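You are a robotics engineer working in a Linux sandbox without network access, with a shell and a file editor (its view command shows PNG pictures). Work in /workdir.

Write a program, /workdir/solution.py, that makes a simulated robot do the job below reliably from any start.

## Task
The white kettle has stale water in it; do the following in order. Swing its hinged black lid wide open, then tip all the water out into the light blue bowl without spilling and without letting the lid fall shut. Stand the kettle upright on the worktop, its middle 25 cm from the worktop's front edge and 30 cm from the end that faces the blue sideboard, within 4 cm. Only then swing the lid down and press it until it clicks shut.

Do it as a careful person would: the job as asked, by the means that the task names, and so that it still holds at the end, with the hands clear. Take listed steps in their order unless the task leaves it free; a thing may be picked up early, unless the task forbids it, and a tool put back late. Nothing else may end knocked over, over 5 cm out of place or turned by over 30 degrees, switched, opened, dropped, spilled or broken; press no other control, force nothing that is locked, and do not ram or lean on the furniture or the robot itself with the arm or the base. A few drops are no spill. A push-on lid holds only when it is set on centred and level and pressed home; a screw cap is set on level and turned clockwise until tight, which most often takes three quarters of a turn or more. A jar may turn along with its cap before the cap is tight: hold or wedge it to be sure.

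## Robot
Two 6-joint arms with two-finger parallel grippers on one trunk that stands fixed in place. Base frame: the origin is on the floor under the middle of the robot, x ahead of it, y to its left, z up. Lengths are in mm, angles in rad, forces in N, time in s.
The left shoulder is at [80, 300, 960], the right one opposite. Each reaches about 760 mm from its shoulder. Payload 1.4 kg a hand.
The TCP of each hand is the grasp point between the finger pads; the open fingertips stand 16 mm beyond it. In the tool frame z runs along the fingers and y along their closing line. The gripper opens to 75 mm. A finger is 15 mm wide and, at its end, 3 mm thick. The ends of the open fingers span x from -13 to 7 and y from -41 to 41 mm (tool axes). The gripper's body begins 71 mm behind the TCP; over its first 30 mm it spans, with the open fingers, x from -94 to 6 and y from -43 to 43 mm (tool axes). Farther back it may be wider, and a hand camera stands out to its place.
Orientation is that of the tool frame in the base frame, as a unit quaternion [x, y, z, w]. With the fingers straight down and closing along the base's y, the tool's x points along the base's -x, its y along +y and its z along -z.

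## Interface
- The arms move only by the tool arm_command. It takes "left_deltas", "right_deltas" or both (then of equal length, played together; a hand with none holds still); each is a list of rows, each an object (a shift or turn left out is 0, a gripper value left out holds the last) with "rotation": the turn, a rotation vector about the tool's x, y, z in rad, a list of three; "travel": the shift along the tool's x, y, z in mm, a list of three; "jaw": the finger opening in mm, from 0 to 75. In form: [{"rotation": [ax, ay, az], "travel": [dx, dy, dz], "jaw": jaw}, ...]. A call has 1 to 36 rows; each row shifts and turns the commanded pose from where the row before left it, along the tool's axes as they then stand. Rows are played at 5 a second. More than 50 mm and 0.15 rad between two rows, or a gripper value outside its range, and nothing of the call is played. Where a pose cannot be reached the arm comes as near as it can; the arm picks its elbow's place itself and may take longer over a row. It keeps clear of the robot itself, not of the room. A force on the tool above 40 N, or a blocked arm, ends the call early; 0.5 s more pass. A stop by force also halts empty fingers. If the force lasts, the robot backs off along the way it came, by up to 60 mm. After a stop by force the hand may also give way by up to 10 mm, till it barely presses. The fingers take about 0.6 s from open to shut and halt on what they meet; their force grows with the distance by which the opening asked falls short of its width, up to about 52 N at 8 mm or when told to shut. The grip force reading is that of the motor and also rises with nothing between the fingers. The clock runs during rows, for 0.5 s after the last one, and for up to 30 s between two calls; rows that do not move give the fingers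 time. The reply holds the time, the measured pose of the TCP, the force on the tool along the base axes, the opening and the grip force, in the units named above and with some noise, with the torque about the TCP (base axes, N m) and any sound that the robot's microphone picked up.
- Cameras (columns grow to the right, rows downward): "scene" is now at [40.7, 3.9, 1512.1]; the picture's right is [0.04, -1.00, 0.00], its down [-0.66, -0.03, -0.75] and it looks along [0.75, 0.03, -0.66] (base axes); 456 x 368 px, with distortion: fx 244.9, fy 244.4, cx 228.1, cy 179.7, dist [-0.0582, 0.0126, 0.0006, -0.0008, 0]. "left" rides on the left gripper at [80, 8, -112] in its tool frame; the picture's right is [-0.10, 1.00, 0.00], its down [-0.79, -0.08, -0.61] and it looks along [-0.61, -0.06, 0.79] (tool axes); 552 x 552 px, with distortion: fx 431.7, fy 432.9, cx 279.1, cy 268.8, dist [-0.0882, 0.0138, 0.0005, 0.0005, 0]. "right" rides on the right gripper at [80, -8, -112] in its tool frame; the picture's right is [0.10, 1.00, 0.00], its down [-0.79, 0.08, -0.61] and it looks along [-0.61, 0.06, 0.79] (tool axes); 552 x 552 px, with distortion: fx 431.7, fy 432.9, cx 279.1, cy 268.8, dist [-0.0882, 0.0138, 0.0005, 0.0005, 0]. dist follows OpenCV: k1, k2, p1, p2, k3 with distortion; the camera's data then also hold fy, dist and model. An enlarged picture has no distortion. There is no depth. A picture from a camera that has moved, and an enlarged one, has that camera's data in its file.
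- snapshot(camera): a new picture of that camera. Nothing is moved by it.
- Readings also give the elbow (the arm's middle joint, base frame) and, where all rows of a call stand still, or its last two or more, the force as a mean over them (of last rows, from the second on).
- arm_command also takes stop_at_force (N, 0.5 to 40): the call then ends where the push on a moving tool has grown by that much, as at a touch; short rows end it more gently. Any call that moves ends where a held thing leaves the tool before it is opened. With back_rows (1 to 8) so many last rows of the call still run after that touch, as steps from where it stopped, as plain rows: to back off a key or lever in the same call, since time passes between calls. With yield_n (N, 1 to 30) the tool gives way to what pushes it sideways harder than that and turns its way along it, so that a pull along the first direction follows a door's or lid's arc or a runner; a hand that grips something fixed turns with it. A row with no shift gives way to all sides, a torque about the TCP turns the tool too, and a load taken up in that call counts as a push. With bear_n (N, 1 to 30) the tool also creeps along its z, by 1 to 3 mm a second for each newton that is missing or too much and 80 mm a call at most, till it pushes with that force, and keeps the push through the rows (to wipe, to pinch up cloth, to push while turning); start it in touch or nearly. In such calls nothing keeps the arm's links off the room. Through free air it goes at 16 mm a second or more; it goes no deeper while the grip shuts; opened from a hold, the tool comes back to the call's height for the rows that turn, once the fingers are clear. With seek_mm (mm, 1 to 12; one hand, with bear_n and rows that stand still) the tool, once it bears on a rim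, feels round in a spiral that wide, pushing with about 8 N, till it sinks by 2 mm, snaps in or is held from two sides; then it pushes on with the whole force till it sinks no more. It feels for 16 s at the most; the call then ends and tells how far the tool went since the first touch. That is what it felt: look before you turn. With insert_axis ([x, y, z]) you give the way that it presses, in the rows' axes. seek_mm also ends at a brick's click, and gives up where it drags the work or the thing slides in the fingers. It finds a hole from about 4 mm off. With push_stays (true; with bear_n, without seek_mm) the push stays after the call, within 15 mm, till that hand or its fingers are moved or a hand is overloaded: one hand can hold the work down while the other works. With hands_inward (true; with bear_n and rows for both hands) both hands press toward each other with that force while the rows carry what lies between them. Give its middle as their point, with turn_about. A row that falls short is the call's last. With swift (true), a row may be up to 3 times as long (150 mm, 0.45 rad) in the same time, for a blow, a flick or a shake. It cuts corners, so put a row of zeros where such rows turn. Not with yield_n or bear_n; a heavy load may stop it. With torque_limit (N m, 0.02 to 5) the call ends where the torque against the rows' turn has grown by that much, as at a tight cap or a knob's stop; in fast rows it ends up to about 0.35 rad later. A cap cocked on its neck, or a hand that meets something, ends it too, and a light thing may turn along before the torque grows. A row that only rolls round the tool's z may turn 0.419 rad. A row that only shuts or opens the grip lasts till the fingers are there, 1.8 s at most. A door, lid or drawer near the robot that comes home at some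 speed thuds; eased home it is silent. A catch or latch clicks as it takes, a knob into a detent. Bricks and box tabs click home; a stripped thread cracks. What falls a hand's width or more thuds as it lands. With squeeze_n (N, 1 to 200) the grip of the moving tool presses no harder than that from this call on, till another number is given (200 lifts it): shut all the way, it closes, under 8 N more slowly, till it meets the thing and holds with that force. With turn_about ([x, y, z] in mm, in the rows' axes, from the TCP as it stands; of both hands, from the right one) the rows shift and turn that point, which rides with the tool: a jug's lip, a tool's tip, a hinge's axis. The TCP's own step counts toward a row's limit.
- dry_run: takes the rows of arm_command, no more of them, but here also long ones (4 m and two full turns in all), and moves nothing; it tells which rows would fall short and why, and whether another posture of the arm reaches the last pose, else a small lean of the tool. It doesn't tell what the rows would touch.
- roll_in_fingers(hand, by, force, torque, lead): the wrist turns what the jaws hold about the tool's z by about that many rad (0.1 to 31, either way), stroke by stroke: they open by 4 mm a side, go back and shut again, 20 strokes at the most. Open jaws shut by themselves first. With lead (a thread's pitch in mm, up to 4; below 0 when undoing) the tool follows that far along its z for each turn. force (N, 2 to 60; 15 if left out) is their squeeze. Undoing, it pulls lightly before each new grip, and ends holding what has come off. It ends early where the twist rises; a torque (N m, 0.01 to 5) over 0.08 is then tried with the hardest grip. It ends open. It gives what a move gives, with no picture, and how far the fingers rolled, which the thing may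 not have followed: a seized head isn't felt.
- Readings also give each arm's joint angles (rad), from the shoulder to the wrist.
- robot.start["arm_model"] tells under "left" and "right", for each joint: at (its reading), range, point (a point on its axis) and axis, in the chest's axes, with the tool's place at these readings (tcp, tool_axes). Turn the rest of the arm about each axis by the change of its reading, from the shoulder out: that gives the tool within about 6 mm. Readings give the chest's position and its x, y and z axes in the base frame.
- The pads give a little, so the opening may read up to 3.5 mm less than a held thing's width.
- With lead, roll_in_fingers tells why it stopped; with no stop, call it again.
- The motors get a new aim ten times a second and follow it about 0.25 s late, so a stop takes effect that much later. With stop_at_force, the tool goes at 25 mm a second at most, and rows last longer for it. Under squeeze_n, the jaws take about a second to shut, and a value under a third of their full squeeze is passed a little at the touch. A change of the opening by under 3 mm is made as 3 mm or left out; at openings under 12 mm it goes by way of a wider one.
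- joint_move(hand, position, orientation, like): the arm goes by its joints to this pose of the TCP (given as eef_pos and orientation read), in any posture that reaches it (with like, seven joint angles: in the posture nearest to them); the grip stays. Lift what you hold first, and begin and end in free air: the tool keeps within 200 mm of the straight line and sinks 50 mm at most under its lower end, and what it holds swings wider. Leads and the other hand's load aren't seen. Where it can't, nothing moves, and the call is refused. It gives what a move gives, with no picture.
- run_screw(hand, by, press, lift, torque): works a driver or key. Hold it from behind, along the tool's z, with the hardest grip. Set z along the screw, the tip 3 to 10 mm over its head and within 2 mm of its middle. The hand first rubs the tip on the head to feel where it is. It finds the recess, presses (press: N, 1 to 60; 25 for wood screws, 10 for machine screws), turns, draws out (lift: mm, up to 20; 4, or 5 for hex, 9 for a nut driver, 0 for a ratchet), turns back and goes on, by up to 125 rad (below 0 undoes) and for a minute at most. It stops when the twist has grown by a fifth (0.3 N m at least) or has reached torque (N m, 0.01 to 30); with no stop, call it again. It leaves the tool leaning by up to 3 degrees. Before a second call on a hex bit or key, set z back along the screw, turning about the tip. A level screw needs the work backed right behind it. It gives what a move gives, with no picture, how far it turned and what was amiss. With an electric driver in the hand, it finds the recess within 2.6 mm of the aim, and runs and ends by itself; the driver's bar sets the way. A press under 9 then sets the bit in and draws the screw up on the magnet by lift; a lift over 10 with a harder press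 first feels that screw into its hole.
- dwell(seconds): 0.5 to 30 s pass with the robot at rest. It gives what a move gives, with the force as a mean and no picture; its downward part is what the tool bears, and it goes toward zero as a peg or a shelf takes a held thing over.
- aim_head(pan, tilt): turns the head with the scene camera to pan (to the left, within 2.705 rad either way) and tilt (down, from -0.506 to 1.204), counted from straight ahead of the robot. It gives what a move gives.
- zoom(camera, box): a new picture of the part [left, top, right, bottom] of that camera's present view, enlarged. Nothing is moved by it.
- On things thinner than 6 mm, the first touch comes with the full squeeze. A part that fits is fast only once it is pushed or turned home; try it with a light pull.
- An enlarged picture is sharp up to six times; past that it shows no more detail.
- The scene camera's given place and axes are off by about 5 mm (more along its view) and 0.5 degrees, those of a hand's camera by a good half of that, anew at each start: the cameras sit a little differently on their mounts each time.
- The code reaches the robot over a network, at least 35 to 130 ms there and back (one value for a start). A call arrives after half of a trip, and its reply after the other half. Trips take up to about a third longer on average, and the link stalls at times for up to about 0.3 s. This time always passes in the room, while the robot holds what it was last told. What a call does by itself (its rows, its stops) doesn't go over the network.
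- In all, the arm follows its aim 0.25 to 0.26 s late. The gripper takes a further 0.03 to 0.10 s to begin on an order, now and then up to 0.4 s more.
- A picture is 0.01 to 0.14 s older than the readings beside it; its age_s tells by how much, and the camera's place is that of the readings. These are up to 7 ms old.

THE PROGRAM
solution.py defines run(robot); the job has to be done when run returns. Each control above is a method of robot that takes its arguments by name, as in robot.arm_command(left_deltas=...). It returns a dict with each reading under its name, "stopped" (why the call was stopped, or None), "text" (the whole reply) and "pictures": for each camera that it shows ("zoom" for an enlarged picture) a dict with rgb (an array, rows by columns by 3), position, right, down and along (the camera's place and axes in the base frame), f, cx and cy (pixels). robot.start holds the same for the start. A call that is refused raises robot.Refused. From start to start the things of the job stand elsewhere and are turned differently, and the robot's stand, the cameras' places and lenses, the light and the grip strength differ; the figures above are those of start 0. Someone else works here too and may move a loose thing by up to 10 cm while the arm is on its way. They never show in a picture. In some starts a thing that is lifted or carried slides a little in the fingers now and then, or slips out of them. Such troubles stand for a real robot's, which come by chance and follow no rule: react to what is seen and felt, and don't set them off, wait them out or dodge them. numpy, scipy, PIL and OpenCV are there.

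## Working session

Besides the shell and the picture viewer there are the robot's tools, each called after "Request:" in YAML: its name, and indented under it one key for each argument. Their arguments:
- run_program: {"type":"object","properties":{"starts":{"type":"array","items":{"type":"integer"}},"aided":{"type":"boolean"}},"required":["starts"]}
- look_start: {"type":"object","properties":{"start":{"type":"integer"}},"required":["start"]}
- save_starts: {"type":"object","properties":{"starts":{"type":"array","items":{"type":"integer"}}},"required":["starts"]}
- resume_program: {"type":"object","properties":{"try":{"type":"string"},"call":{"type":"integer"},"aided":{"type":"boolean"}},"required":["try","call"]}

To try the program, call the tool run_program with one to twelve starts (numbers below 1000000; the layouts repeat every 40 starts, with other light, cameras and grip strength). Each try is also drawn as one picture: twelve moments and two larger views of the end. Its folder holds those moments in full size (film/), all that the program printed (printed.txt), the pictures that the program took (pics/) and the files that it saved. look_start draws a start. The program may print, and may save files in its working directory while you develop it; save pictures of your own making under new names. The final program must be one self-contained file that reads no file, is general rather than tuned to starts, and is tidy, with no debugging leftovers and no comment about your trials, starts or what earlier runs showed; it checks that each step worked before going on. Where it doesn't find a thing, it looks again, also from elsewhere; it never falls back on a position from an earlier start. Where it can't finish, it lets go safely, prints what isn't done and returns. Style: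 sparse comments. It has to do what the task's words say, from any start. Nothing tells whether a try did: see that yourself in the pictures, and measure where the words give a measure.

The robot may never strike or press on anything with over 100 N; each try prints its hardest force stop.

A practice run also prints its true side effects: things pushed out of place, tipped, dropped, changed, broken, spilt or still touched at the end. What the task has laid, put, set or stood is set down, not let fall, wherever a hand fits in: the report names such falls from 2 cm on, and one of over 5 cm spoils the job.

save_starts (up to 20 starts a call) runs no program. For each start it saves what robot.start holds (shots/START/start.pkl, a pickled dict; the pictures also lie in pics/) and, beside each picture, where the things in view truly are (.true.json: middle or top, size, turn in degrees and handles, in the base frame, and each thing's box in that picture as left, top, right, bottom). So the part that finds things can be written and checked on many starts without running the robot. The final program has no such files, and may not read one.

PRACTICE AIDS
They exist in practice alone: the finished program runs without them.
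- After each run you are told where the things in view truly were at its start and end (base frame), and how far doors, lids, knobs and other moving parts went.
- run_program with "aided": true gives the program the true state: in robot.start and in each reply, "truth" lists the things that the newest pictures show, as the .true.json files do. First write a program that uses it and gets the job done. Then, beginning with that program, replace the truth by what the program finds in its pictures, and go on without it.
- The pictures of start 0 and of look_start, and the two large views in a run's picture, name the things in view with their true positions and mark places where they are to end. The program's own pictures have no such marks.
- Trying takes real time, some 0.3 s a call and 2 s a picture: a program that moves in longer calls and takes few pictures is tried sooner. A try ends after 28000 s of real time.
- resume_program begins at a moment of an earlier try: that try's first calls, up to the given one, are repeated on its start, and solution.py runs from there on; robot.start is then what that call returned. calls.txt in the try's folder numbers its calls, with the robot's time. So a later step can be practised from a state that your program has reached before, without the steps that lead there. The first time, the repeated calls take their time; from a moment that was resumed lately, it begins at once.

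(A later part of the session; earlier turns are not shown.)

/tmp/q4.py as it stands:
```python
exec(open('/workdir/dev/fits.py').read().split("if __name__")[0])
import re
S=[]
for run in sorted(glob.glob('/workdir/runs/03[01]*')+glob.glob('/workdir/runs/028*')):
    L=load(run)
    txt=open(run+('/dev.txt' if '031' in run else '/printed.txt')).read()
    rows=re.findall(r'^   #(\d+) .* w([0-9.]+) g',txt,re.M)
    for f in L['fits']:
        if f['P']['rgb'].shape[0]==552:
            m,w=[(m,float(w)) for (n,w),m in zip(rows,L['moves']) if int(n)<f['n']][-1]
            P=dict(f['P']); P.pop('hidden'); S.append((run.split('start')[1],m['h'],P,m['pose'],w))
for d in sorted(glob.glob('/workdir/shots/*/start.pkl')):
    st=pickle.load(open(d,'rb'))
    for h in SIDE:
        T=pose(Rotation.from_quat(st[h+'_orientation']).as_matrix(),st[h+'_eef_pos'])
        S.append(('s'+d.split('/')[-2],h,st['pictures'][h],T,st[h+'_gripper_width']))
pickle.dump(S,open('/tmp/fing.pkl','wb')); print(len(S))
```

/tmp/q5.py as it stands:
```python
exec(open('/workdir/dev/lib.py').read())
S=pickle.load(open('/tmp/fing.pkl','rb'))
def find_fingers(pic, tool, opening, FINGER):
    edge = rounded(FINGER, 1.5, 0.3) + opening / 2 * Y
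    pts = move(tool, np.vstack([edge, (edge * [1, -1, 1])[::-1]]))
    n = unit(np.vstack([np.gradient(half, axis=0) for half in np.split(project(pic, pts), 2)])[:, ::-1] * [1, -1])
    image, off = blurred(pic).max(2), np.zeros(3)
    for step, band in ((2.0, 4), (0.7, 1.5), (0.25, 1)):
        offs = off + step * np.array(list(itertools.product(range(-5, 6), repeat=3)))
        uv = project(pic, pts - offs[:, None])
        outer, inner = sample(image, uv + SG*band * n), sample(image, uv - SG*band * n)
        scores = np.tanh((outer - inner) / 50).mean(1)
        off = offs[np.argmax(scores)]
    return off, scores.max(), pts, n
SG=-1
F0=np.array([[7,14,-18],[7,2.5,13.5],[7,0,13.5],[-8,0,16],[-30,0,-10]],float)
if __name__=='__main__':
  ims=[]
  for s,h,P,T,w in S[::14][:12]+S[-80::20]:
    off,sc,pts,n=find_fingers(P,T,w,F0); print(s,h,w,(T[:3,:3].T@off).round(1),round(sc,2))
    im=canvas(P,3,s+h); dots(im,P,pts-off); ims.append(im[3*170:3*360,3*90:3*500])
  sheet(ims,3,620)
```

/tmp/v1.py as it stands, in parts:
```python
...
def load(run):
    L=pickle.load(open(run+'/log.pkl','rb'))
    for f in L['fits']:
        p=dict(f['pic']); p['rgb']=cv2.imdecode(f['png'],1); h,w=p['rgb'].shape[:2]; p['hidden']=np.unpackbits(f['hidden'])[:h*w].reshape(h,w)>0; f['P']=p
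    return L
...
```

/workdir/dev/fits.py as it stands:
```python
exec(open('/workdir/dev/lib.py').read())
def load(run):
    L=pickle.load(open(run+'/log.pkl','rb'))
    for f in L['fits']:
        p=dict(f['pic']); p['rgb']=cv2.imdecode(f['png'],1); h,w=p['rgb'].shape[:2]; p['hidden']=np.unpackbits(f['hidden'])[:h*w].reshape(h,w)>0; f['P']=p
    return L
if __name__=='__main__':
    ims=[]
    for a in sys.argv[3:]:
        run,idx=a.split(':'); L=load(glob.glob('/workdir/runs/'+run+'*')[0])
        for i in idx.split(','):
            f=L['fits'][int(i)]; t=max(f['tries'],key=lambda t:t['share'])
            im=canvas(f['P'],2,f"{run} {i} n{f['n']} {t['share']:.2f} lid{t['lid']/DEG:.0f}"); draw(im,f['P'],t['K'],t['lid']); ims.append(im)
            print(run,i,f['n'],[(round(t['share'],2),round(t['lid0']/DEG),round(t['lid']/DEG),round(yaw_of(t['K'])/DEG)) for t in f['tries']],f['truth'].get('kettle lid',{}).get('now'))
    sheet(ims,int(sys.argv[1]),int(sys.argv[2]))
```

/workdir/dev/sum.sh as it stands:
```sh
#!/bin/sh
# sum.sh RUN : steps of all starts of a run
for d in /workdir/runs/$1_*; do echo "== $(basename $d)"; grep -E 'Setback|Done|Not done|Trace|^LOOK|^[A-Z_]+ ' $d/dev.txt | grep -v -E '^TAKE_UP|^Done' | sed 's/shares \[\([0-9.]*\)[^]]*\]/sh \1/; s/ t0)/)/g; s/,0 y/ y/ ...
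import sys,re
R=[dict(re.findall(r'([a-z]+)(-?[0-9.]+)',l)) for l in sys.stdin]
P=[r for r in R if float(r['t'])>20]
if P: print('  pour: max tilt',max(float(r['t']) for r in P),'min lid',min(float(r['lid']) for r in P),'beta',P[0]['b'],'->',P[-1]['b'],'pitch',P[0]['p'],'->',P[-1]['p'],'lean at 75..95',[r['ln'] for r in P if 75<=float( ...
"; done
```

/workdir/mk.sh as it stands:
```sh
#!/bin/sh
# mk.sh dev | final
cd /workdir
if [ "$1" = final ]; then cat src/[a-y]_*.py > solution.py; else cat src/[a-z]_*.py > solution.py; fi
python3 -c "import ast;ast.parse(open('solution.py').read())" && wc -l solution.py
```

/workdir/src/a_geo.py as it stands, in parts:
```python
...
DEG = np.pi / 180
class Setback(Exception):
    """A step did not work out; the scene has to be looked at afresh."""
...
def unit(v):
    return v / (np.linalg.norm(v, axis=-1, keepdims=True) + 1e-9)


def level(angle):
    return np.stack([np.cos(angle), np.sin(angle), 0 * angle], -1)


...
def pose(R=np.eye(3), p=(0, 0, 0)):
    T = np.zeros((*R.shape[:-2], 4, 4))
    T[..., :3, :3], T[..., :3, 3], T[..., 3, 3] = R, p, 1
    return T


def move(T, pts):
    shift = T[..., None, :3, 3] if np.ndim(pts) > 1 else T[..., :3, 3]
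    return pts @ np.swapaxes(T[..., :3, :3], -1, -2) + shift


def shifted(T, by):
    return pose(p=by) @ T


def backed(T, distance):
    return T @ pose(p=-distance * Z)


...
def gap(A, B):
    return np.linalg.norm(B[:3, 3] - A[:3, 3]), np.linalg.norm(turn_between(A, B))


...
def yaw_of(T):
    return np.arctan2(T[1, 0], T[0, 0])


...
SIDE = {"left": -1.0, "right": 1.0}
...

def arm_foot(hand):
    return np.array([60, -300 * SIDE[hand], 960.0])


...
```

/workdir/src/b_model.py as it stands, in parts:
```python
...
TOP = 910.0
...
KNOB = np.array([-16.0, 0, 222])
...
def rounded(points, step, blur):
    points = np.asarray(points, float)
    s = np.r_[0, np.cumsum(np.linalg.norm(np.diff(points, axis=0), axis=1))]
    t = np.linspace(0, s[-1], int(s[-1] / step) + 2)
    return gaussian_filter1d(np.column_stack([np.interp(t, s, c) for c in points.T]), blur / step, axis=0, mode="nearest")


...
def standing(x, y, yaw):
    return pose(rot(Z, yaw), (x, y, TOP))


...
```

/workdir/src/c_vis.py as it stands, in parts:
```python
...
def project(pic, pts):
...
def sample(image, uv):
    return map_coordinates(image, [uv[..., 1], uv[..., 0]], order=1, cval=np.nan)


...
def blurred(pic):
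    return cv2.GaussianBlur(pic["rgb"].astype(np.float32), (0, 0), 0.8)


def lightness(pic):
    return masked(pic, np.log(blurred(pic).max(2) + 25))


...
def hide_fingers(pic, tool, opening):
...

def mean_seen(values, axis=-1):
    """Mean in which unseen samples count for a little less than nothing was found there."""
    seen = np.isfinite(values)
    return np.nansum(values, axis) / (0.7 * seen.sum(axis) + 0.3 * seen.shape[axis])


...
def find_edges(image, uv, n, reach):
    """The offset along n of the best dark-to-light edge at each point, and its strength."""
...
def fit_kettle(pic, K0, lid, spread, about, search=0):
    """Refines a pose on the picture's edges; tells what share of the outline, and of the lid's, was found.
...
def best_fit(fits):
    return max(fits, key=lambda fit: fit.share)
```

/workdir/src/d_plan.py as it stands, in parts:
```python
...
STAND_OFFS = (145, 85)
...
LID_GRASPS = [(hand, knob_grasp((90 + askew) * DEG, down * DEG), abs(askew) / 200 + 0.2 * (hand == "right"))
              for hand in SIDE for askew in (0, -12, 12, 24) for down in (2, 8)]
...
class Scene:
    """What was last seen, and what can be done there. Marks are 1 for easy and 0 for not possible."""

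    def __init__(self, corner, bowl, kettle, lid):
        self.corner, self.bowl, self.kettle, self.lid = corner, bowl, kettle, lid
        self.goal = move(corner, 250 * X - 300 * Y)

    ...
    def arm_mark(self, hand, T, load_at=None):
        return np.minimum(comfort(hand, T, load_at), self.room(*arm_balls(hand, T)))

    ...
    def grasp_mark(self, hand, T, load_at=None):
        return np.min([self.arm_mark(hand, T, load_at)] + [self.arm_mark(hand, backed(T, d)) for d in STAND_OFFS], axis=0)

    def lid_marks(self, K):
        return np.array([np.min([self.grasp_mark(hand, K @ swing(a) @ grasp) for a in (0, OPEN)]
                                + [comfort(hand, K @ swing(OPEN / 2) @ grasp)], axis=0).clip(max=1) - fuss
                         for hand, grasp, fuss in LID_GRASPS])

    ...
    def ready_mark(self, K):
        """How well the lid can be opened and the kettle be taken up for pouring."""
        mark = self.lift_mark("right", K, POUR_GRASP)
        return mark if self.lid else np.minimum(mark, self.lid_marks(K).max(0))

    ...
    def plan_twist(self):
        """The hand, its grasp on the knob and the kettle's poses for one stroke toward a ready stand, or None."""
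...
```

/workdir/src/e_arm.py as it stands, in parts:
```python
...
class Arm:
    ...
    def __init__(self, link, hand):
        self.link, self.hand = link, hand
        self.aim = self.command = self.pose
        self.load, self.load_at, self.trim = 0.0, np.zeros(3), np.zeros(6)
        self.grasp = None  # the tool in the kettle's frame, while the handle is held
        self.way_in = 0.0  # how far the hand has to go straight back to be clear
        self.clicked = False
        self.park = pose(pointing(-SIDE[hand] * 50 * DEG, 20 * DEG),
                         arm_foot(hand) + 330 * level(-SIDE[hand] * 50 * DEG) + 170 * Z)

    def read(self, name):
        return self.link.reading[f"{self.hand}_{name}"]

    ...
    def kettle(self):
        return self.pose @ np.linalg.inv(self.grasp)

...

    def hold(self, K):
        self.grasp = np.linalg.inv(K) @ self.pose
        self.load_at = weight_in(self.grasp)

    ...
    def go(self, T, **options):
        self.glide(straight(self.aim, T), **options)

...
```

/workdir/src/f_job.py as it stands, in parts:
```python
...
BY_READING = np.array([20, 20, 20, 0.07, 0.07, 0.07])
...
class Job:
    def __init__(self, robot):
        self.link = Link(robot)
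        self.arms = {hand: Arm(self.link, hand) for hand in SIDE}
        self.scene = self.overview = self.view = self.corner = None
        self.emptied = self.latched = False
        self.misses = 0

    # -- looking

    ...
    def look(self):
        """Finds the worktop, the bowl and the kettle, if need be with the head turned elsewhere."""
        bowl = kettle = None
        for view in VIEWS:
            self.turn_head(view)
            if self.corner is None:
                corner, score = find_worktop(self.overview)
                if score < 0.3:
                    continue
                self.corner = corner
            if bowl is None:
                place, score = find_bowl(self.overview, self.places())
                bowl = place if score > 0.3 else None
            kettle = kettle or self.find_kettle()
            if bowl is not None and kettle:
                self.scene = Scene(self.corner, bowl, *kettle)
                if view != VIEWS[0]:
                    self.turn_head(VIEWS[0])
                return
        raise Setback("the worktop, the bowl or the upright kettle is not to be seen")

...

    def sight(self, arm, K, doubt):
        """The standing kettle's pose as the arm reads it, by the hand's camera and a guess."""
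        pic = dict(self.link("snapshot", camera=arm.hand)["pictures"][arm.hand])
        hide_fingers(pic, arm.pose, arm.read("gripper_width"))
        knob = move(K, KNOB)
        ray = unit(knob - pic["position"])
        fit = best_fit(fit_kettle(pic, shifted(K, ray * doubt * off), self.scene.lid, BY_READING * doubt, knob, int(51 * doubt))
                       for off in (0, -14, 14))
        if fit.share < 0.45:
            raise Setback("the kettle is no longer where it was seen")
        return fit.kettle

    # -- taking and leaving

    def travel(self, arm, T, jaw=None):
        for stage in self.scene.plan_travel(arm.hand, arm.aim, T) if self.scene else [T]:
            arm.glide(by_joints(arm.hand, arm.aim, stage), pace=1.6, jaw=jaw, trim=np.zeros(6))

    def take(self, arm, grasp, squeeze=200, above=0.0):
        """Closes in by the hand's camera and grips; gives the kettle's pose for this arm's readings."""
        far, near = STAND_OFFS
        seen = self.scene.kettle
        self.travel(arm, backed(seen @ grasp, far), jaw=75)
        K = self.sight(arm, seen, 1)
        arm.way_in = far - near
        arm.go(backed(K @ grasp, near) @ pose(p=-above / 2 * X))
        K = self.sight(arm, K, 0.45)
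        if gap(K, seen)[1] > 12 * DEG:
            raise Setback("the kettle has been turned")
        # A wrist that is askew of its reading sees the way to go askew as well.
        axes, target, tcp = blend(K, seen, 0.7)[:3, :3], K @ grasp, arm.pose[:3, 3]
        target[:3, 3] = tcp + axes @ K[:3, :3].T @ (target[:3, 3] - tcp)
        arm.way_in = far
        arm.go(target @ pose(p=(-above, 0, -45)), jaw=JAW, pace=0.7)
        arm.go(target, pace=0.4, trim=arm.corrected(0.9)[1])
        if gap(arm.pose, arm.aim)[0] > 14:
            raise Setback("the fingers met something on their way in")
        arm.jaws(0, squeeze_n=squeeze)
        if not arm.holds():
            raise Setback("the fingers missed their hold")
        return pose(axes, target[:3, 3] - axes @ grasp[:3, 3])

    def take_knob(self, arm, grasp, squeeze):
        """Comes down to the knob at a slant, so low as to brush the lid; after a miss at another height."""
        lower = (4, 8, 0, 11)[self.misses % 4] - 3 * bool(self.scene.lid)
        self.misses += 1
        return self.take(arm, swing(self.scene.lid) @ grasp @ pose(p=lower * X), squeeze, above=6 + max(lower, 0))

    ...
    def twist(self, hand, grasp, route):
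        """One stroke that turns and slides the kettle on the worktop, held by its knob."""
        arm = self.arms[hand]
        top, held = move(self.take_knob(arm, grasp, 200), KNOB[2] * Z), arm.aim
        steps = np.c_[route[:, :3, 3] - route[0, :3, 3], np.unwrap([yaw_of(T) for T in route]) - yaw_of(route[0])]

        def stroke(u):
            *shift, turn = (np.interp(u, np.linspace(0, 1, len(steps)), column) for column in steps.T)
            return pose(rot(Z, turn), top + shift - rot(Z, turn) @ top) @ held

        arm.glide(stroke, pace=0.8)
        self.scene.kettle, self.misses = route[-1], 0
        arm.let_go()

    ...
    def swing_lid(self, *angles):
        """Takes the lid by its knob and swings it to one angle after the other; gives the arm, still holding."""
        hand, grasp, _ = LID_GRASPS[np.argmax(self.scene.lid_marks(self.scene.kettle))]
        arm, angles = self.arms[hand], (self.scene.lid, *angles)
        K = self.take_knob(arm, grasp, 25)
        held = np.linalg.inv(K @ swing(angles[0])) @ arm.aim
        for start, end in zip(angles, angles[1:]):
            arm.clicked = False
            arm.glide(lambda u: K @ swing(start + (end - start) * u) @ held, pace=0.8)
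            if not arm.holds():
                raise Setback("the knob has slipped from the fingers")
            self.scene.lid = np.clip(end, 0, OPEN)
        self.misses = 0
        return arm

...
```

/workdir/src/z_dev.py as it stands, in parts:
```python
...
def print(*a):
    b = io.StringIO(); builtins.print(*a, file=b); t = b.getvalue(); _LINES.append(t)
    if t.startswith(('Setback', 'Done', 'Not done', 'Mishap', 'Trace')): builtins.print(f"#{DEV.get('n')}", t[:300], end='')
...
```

View /workdir/view/a.png

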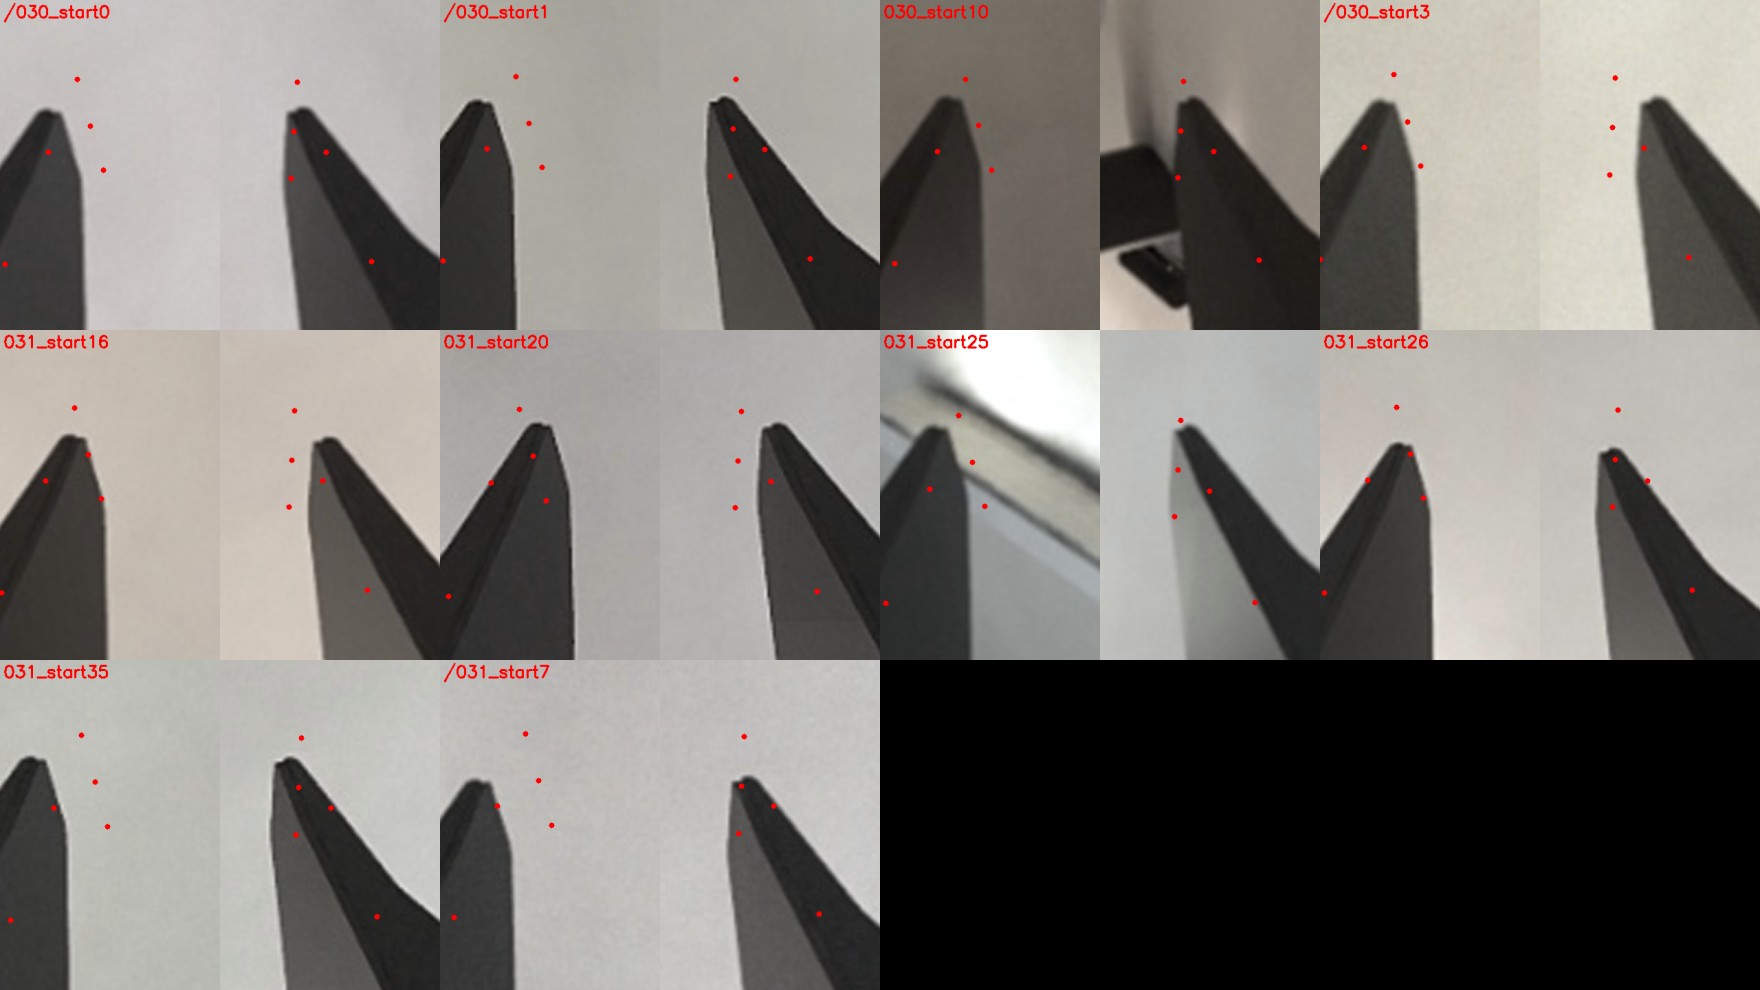

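```bash
cd /workdir; sed -i "s# w(\[0-9.\]+) g'# w([0-9.]+)'#" /tmp/q4.py; python3 /tmp/q4.py && python3 /tmp/q5.py
```

```text
236
0 left 74.9 [ 2.4  1.5 10.5] 0.63
13 left 75.0 [ 5.9 -0.5  4.1] 0.46
3 right 75.0 [ 2.6 -0.4  6.6] 0.53
0 left 74.6 [2.8 1.  7.4] 0.39
10 left 75.1 [3.  0.8 8.1] 0.49
3 left 75.0 [-0.2 -1.8 13.6] 0.55
16 left 74.9 [ 2.9 -1.3 10.1] 0.54
20 left 75.0 [ 3.8 -3.2  6. ] 0.61
25 left 74.9 [1.6 1.4 8.9] 0.54
26 left 74.5 [8.9 1.1 3. ] 0.54
35 left 74.9 [ 0.9  4.  10.1] 0.48
7 left 74.5 [3.3 5.8 2.2] 0.38
7 left 75.1 [ 1.8  1.5 14.9] 0.47
s17 left 75.0 [4.9 0.4 8.5] 0.52
s26 left 74.9 [8.5 1.5 3. ] 0.57
s35 left 74.9 [ 0.6  4.2 11. ] 0.5
```

View /workdir/view/a.png

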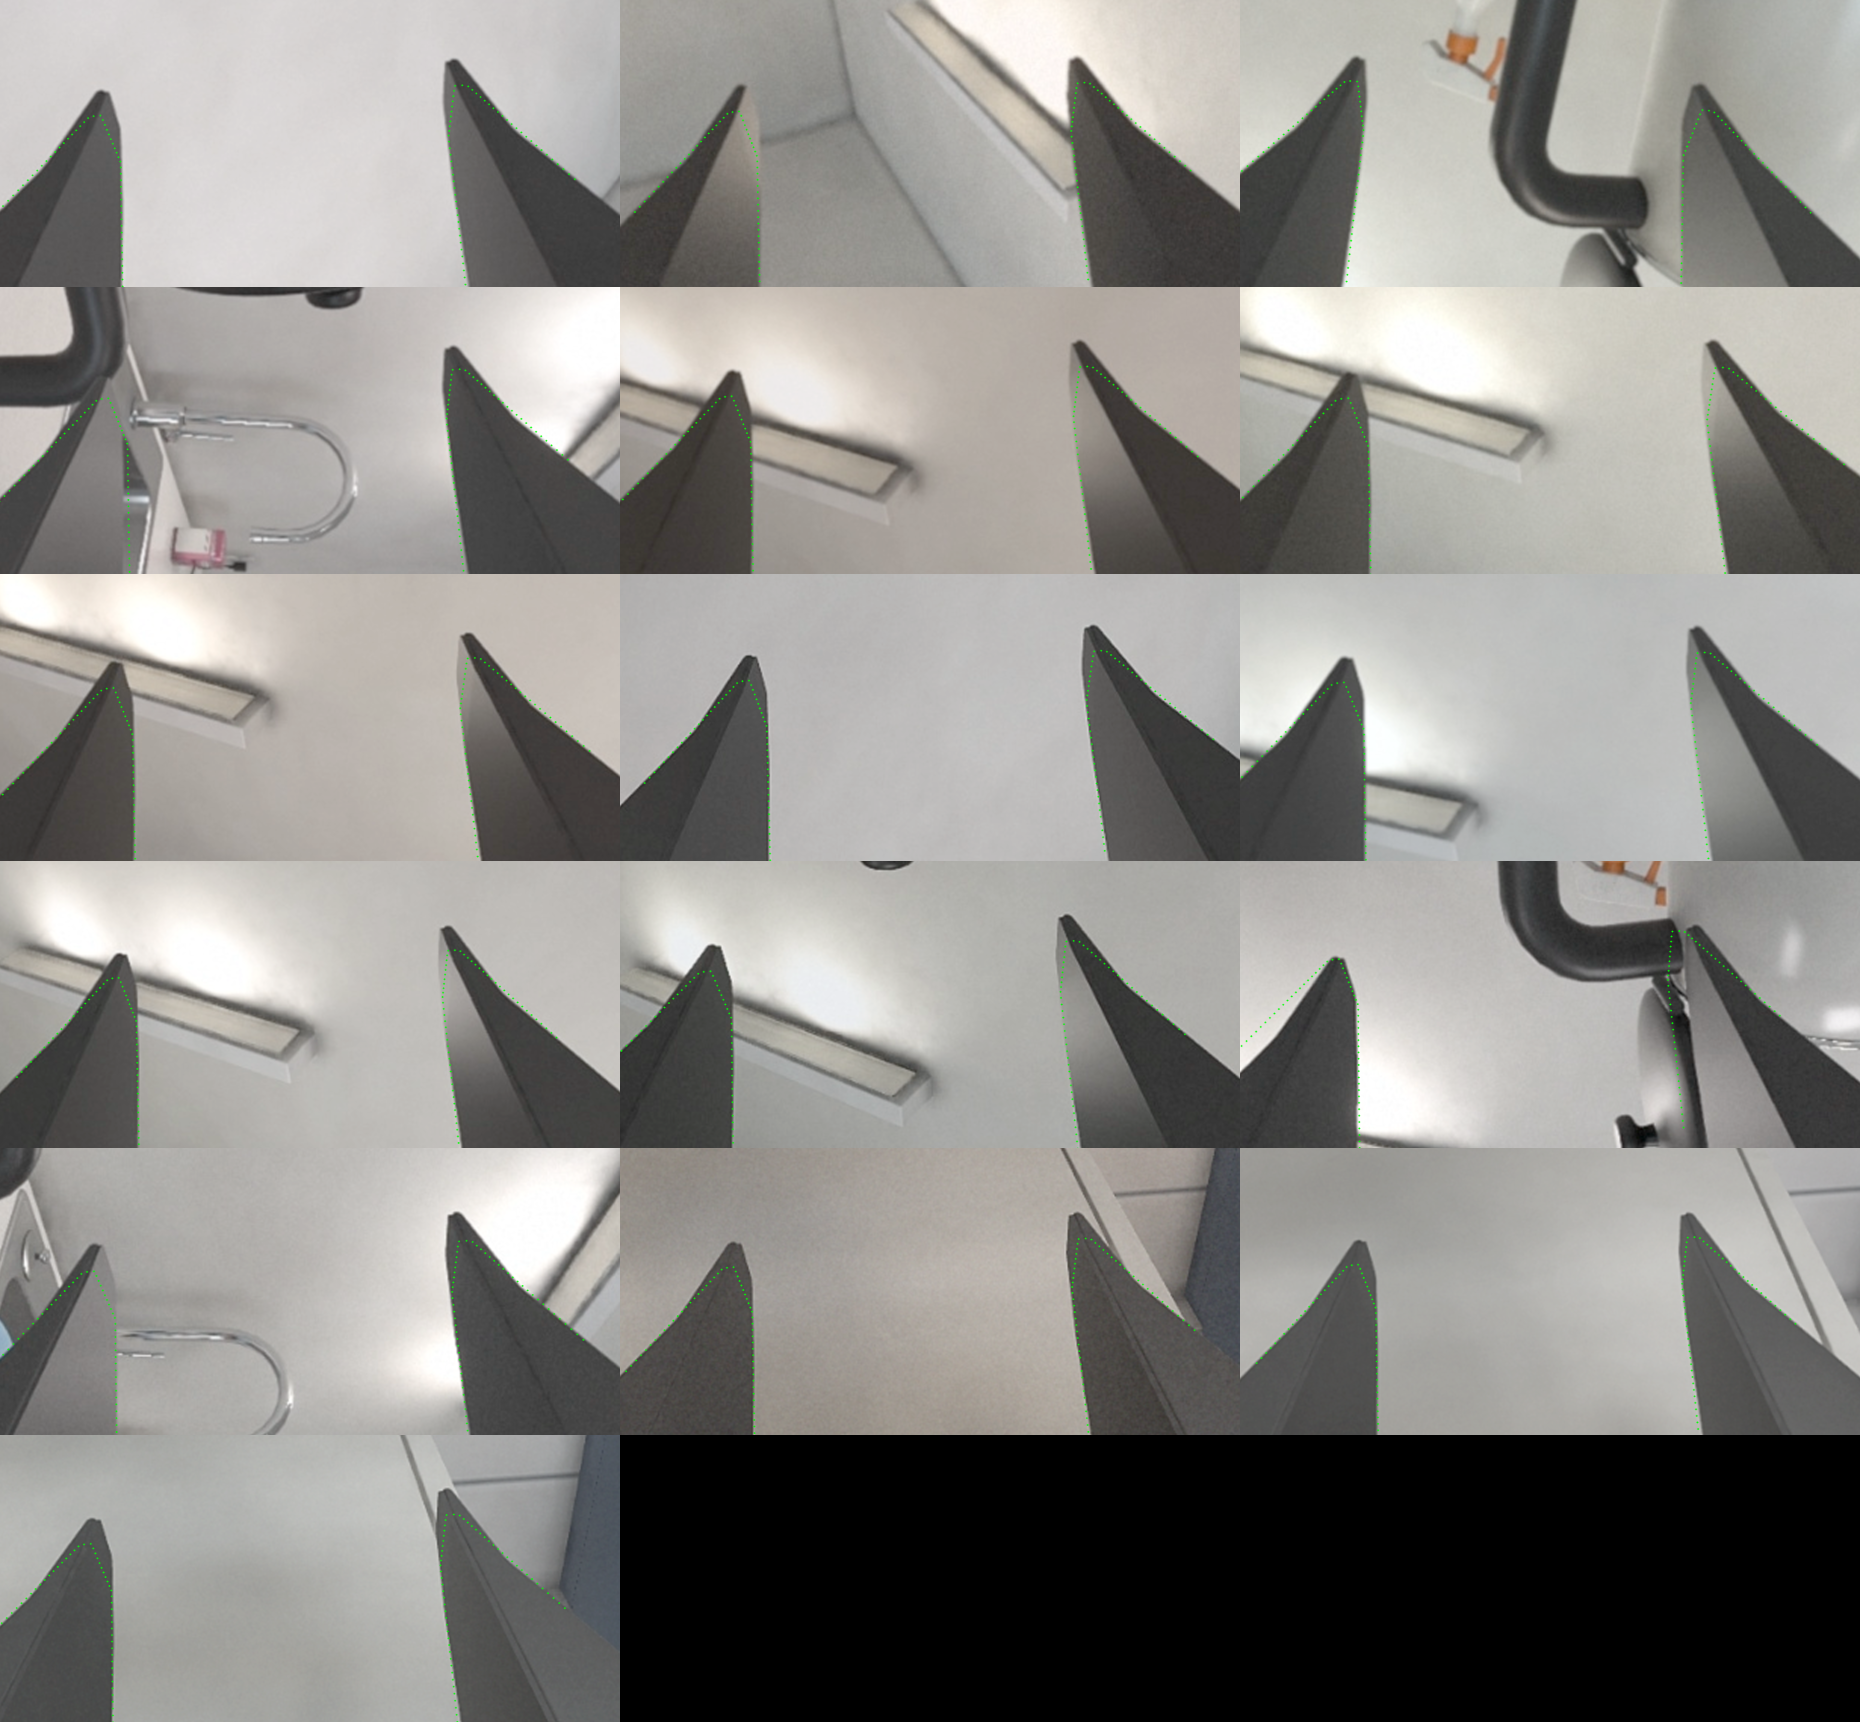

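```bash
cd /workdir; cat > /tmp/q6.py <<'E'
exec(open('/tmp/q5.py').read().split("if __name__")[0])
from scipy.optimize import least_squares
D=[x for x in S if x[0].startswith('s')]
def model(p): return np.array([[7,p[0],-18],[7,p[1],p[2]],[7,p[3],p[4]],[7,0,p[4]],[p[5],0,p[6]],[-30,0,p[7]]],float)
def poly(F):
    return np.vstack([a+(b-a)*np.linspace(0.1,0.9,k)[:,None] for a,b,k in zip(F,F[1:],(8,10,2,6,12))])
p=np.array([15,6.5,-3,2.0,13.5,-8,16,-10]); offs=np.zeros((len(D),3))
def pts_of(p,T,w):
    e=poly(model(p))+w/2*Y; return move(T,np.vstack([e,(e*[1,-1,1])[::-1]]))
for it in range(4):
    obs=[]
    for i,(s,h,P,T,w) in enumerate(D):
        off,sc,_,_=find_fingers(P,T,w,model(p)); offs[i]=T[:3,:3].T@off
        uv=project(P,pts_of(p,T,w)-off); n=-unit(np.vstack([np.gradient(a,axis=0) for a in np.split(uv,2)])[:,::-1]*[1,-1])
        d,st=find_edges(lightness(P),uv,n,6 if it<2 else 3); obs.append((uv+n*d[:,None],n,np.clip(st/0.3,0,1)))
    for k in range(4):
        rows=[];rhs=[]; N=len(D)
        A=np.zeros((8+3*N,8+3*N)); b=np.zeros(8+3*N); R=[]
        for i,((s,h,P,T,w),(t,n,wt)) in enumerate(zip(D,obs)):
            f=lambda x:((project(P,pts_of(x[:8],T,w)-T[:3,:3]@x[8:])-t)*n).sum(1)
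            x=np.r_[p,offs[i]]; r=f(x); J=np.column_stack([(f(x+e*1e-3)-r)/1e-3 for e in np.eye(11)]); W=wt/(1+(r/1.0)**2)**2; R.append(np.median(abs(r)))
            idx=np.r_[0:8,8+3*i:11+3*i]; A[np.ix_(idx,idx)]+=J.T@(J*W[:,None]); b[idx]-=J.T@(W*r)
            j=idx[8:]; A[j,j]+=1/9; b[j]-=offs[i]/9
        A[range(8),range(8)]+=0.05
        dx=np.linalg.solve(A,b); p=p+dx[:8]; offs+=dx[8:].reshape(-1,3)
    print(p.round(2),'mean',offs.mean(0).round(2),'sd',offs.std(0).round(2),'res',np.mean(R).round(2))
print(model(p).round(1).tolist())
E
python3 /tmp/q6.py
```

```text
[ 14.1    7.67  -8.64   2.98  14.5   -5.89  13.4  -18.31] mean [ 1.23  0.18 -0.04] sd [2.64 1.76 2.83] res 0.31
[  9.67   7.54 -10.85   2.87  14.79  -5.28  15.03 -18.34] mean [0.88 0.18 0.14] sd [2.64 1.76 2.83] res 0.23
[ 10.04   7.59 -12.14   2.87  14.61  -5.25  14.99 -18.35] mean [0.81 0.18 0.02] sd [2.64 1.76 2.83] res 0.2
[ 10.12   7.55 -11.73   2.87  14.69  -5.21  15.05 -18.26] mean [0.82 0.18 0.09] sd [2.64 1.76 2.83] res 0.21
[[7.0, 10.1, -18.0], [7.0, 7.5, -11.7], [7.0, 2.9, 14.7], [7.0, 0.0, 14.7], [-5.2, 0.0, 15.1], [-30.0, 0.0, -18.3]]
```

```bash
cd /workdir; cat > /tmp/q7.py <<'E'
exec(open('/tmp/q5.py').read().split("if __name__")[0])
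F=np.array([[6.2,7.5,-11.7],[6.2,2.9,14.7],[6.2,0,14.7],[-6,0,15],[-30.8,0,-18.3]])
import collections
G=collections.defaultdict(list); t0=time.time()
for s,h,P,T,w in S:
    off,sc,_,_=find_fingers(P,T,w,F); G[s.lstrip('s'),h].append((s[0]=='s',T[:3,:3].T@off,sc))
print((time.time()-t0)/len(S))
st=[g[-1] for g in G.values()]
print('start scores',np.sort([x[2] for x in st]).round(2)[:12],'mean',np.mean([x[1] for x in st],0).round(2),'max',abs(np.array([x[1] for x in st])).max(0))
for k,g in G.items():
    if len(g)>1:
        o=np.array([x[1] for x in g[:-1]]); sc=np.array([x[2] for x in g[:-1]]); d=np.linalg.norm(o-g[-1][1],axis=1)
        print(k,'start',g[-1][1].round(1),round(g[-1][2],2),'best',o[np.argmax(sc)].round(1),sc.max().round(2),'bad',[(round(a,1),round(b,2)) for a,b in zip(d.tolist(),sc.tolist()) if a>2])
E
python3 /tmp/q7.py
```

```text
0.07766224873267998
start scores [0.61 0.66 0.68 0.69 0.7  0.7  0.7  0.71 0.72 0.72 0.72 0.72] mean [-0.04  0.18  0.25] max [6.681 3.973 7.541]
('0', 'left') start [0.5 1.7 3.4] 0.72 best [0.9 1.5 3.1] 0.92 bad [(12.3, 0.52)]
('0', 'right') start [ 4.2  0.7 -0.5] 0.77 best [ 3.4  0.7 -0. ] 0.84 bad []
('13', 'left') start [ 4.3  0.3 -2.5] 0.73 best [ 4.6 -0.1 -4.1] 0.76 bad [(2.5, 0.65)]
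('13', 'right') start [-1.8 -0.  -3.3] 0.78 best [-1.4  0.8 -1.8] 0.72 bad []
('3', 'left') start [-2.  -1.6  7.5] 0.83 best [-1.8 -1.7  5.5] 0.92 bad [(2.1, 0.92), (2.1, 0.89), (2.0, 0.91), (2.2, 0.6), (2.0, 0.69), (2.1, 0.72), (2.0, 0.9), (4.8, 0.53), (2.3, 0.71), (2.1, 0.72)]
('3', 'right') start [ 1.5 -0.  -1.3] 0.77 best [ 1.4  0.3 -1. ] 0.76 bad []
('1', 'left') start [0.5 3.3 1.1] 0.81 best [1.  3.3 0.2] 0.89 bad [(2.0, 0.53)]
('1', 'right') start [-3.1  2.  -0.1] 0.76 best [-4.   2.1  0.4] 0.8 bad []
('10', 'left') start [0.5 0.2 0.3] 0.72 best [1.1 1.1 0.5] 0.75 bad [(3.4, 0.55)]
('10', 'right') start [ 1.3 -0.4  1.6] 0.75 best [ 0.6 -0.   1.4] 0.83 bad []
('16', 'left') start [ 0.7 -1.3  4.1] 0.84 best [ 0.9 -1.4  3. ] 0.92 bad [(6.4, 0.54)]
('16', 'right') start [-1.8  3.1  6.2] 0.86 best [-1.8  3.   7.5] 0.93 bad []
('20', 'left') start [ 2.2 -3.8 -0.7] 0.84 best [ 2.1 -3.4 -2. ] 0.95 bad []
('25', 'left') start [-0.5  1.7  2.8] 0.75 best [-0.1  1.3  1.5] 0.82 bad [(2.1, 0.69), (2.2, 0.67)]
('25', 'right') start [0.2 0.9 0.3] 0.79 best [0.4 0.8 0.9] 0.7 bad []
('26', 'left') start [ 6.7  1.2 -4. ] 0.86 best [ 7.1  1.2 -5. ] 0.92 bad []
('26', 'right') start [0.7 2.  0.1] 0.83 best [-0.7  1.4  1. ] 0.92 bad []
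('35', 'left') start [-1.1  4.   3.6] 0.83 best [-0.7  4.   2.9] 0.93 bad [(2.2, 0.72)]
('35', 'right') start [-3.6 -0.  -1.4] 0.61 best [-3.2  0.3  0. ] 0.77 bad []
('7', 'left') start [-1.   3.   7.2] 0.78 best [0.3 3.1 7. ] 0.91 bad [(8.6, 0.52)]
('7', 'right') start [-4.2 -0.5  0.3] 0.84 best [-4.6 -0.   0.5] 0.88 bad []
```

```bash
cd /workdir; python3 - <<'E'
def sub(p,old,new):
    s=open(p).read(); assert s.count(old)==1,(p,old); open(p,'w').write(s.replace(old,new))
sub('src/a_geo.py','''

def arm_foot(hand):''','''FINGER_EDGE = np.array([[6.2, 7.5, -11.7], [6.2, 2.9, 14.7], [6.2, 0, 14.7], [-6, 0, 15], [-30.8, 0, -18.3]])


def arm_foot(hand):''')
sub('src/c_vis.py','''def mean_seen(''','''def find_fingers(pic, tool, opening):
    """How well the fingertips are seen, and how far the hand's camera sits off its given place (tool axes)."""
    edge = rounded(FINGER_EDGE, 1.5, 0.3) + opening / 2 * Y
    pts = np.array([edge, edge[::-1] * [1, -1, 1]])
    n = unit(np.gradient(project(pic, move(tool, pts)), axis=1)[..., ::-1] * [-1, 1])
    image, off = blurred(pic).max(2), np.zeros(3)
    for step, band in ((2, 4), (0.7, 1.5), (0.25, 1)):
        offs = off + step * np.array(list(itertools.product(range(-5, 6), repeat=3)))
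        uv = project(pic, move(tool, pts - offs[:, None, None]))
        scores = np.tanh(np.nan_to_num(sample(image, uv + band * n) - sample(image, uv - band * n)) / 50).mean((1, 2))
        off = offs[np.argmax(scores)]
    return scores.max(), off


def mean_seen(''')
sub('src/e_arm.py','''arm_foot(hand) + 330 * level(-SIDE[hand] * 50 * DEG) + 170 * Z)
''','''arm_foot(hand) + 330 * level(-SIDE[hand] * 50 * DEG) + 170 * Z)
        self.mount = 0.55, np.zeros(3)
        self.picture()
''')
sub('src/e_arm.py','''    def hold(self, K):''','''    def picture(self):
        """The hand's latest picture without the fingers, its camera placed by the best view of them so far."""
        pic, opening = dict(self.link.reading["pictures"][self.hand]), self.read("gripper_width")
        self.mount = max(self.mount, find_fingers(pic, self.pose, opening), key=lambda mount: mount[0])
        pic["position"] = pic["position"] + self.pose[:3, :3] @ self.mount[1]
        hide_fingers(pic, self.pose, opening)
        return pic

    def hold(self, K):''')
sub('src/d_plan.py','''    def __init__(self, corner, bowl, kettle, lid):
        self.corner, self.bowl, self.kettle, self.lid = corner, bowl, kettle, lid
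''','''    def __init__(self, corner, bowl, kettle, lid, failed):
        self.corner, self.bowl, self.kettle, self.lid, self.failed = corner, bowl, kettle, lid, failed
''')
sub('src/d_plan.py','''        return np.min([self.arm_mark(hand, T, load_at)] + [self.arm_mark(hand, backed(T, d)) for d in STAND_OFFS], axis=0)
''','''        mark = np.min([self.arm_mark(hand, T, load_at)] + [self.arm_mark(hand, backed(T, d)) for d in STAND_OFFS], axis=0)
        for failed in self.failed:
            mark = mark.clip(max=1) - 0.3 * np.exp(-(((T - failed) / [0.25, 0.25, 0.25, 40]) ** 2).sum((-2, -1)))
        return mark
''')
sub('src/f_job.py','''        self.misses = 0

    # -- looking''','''        self.tried = []  # the hand's poses in all holds since the last step that worked

    # -- looking''')
sub('src/f_job.py','Scene(self.corner, bowl, *kettle)','Scene(self.corner, bowl, *kettle, list(self.tried))')
s=open('src/f_job.py').read()
a=s.index('    def sight('); b=s.index('    # -- taking and leaving')
s=s[:a]+'''    def sight(self, arm, K, *doubts):
        """The standing kettle's pose as the arm reads it, by the hand's camera and a guess."""
        self.link("snapshot", camera=arm.hand)
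        pic, knob = arm.picture(), move(K, KNOB)
        ray = unit(knob - pic["position"])
        for doubt in doubts:
            fit = best_fit(fit_kettle(pic, shifted(K, ray * doubt * off), self.scene.lid, BY_READING * doubt, knob, int(51 * doubt))
                           for off in (0, -14, 14))
            if fit.share > 0.45:
                return fit.kettle
        raise Setback("the kettle does not show where it was expected")

'''+s[b:]
open('src/f_job.py','w').write(s)
sub('src/f_job.py','''        self.travel(arm, backed(seen @ grasp, far), jaw=75)
        K = self.sight(arm, seen, 1)
        arm.way_in = far - near
        arm.go(backed(K @ grasp, near) @ pose(p=-above / 2 * X))
        K = self.sight(arm, K, 0.45)
        if gap(K, seen)[1] > 12 * DEG:
''','''        self.tried.append(seen @ grasp)
        self.travel(arm, backed(seen @ grasp, far), jaw=75)
        K = self.sight(arm, seen, 1)
        arm.way_in = far - near
        for _ in range(3):
            arm.go(backed(K @ grasp, near) @ pose(p=-above / 2 * X))
            K, before = self.sight(arm, K, 0.45, 1), K
            if gap(K @ grasp, before @ grasp)[0] < 12:
                break
        if gap(K, seen)[1] > 12 * DEG:
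''')
sub('src/f_job.py','''        lower = (4, 8, 0, 11)[self.misses % 4] - 3 * bool(self.scene.lid)
        self.misses += 1
''','''        lower = (4, 7, 1, 10)[len(self.tried) % 4] - 3 * bool(self.scene.lid)
''')
sub('src/f_job.py','self.scene.kettle, self.misses = route[-1], 0','self.scene.kettle = route[-1]')
sub('src/f_job.py','''        self.misses = 0
        return arm''','''        return arm''')
sub('src/f_job.py','''            step()
''','''            step()
            job.tried.clear()
''')
E
grep -n "Scene(" dev/*.py; sed -n 1,30p src/e_arm.py | tail -14; ./mk.sh dev
```

```text
dev/plancheck.py:9:    sc=Scene(W,np.r_[l['B'][:2],TOP],l['K'],0.0); t0=time.time(); out=f"{s} K{show(sc.kettle)} B{l['B'][:2]} g{sc.goal[:2]} |"
        self.reading.update(reply)
        return reply


class Arm:
    """The joints are soft, so the command is bent against the load and against the miss that is left."""

    def __init__(self, link, hand):
        self.link, self.hand = link, hand
        self.aim = self.command = self.pose
        self.load, self.load_at, self.trim = 0.0, np.zeros(3), np.zeros(6)
        self.grasp = None  # the tool in the kettle's frame, while the handle is held
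        self.way_in = 0.0  # how far the hand has to go straight back to be clear
        self.clicked = False
1339 solution.py
```

```bash
cd /workdir; sed -i "s/l\['K'\],0.0)/l['K'],0.0,[])/" dev/plancheck.py; python3 - <<'E'
exec(open('/workdir/dev/lib.py').read())
class R: pass
for s in (26,7):
    r=R(); r.start=pickle.load(open(f'/workdir/shots/{s}/start.pkl','rb')); j=Job(r); print([a.mount for a in j.arms.values()])
sc=Scene(pose(p=(480,450,TOP)),np.array([740,-222,TOP]),standing(660,146,-20*DEG),0,[])
for i in range(4):
    h,g,route=sc.plan_twist(); T=sc.kettle@g; print(h,np.degrees(np.arctan2(T[1,2],T[0,2])).round(),yaw_of(route[-1])/DEG,sc.grasp_mark(h,T)); sc.failed.append(T)
sc=Scene(pose(p=(480,450,TOP)),np.array([740,-222,TOP]),standing(600,146,-120*DEG),0,[])
for i in range(5):
    m=sc.lid_marks(sc.kettle); h,g,_=LID_GRASPS[np.argmax(m)]; print(np.argmax(m),m.max(),sc.ready_mark(sc.kettle)); sc.failed.append(sc.kettle@g)
E
```

```text
[(np.float32(0.8637667), array([ 6.7,  1.3, -4. ])), (np.float32(0.82714933), array([0.7, 2. , 0.1]))]
[(np.float32(0.78100467), array([-1.05,  2.95,  7.5 ])), (np.float32(0.83979136), array([-4.25, -0.45,  0.25]))]
left 40.0 -119.99999999999999 0.2462049195380645
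left 30.0 -113.33333333333331 0.7665663018125607
left 30.0 -111.66666666666664 0.6753468459957873
left 20.0 -103.33333333333333 0.8020286569976368
0 1.0 1.0
5 0.8876676924227769 0.8876676924227769
3 0.8864847056674974 0.8864847056674974
4 0.6538749147616627 0.6538749147616627
2 0.6526919860175853 0.6526919860175853
```

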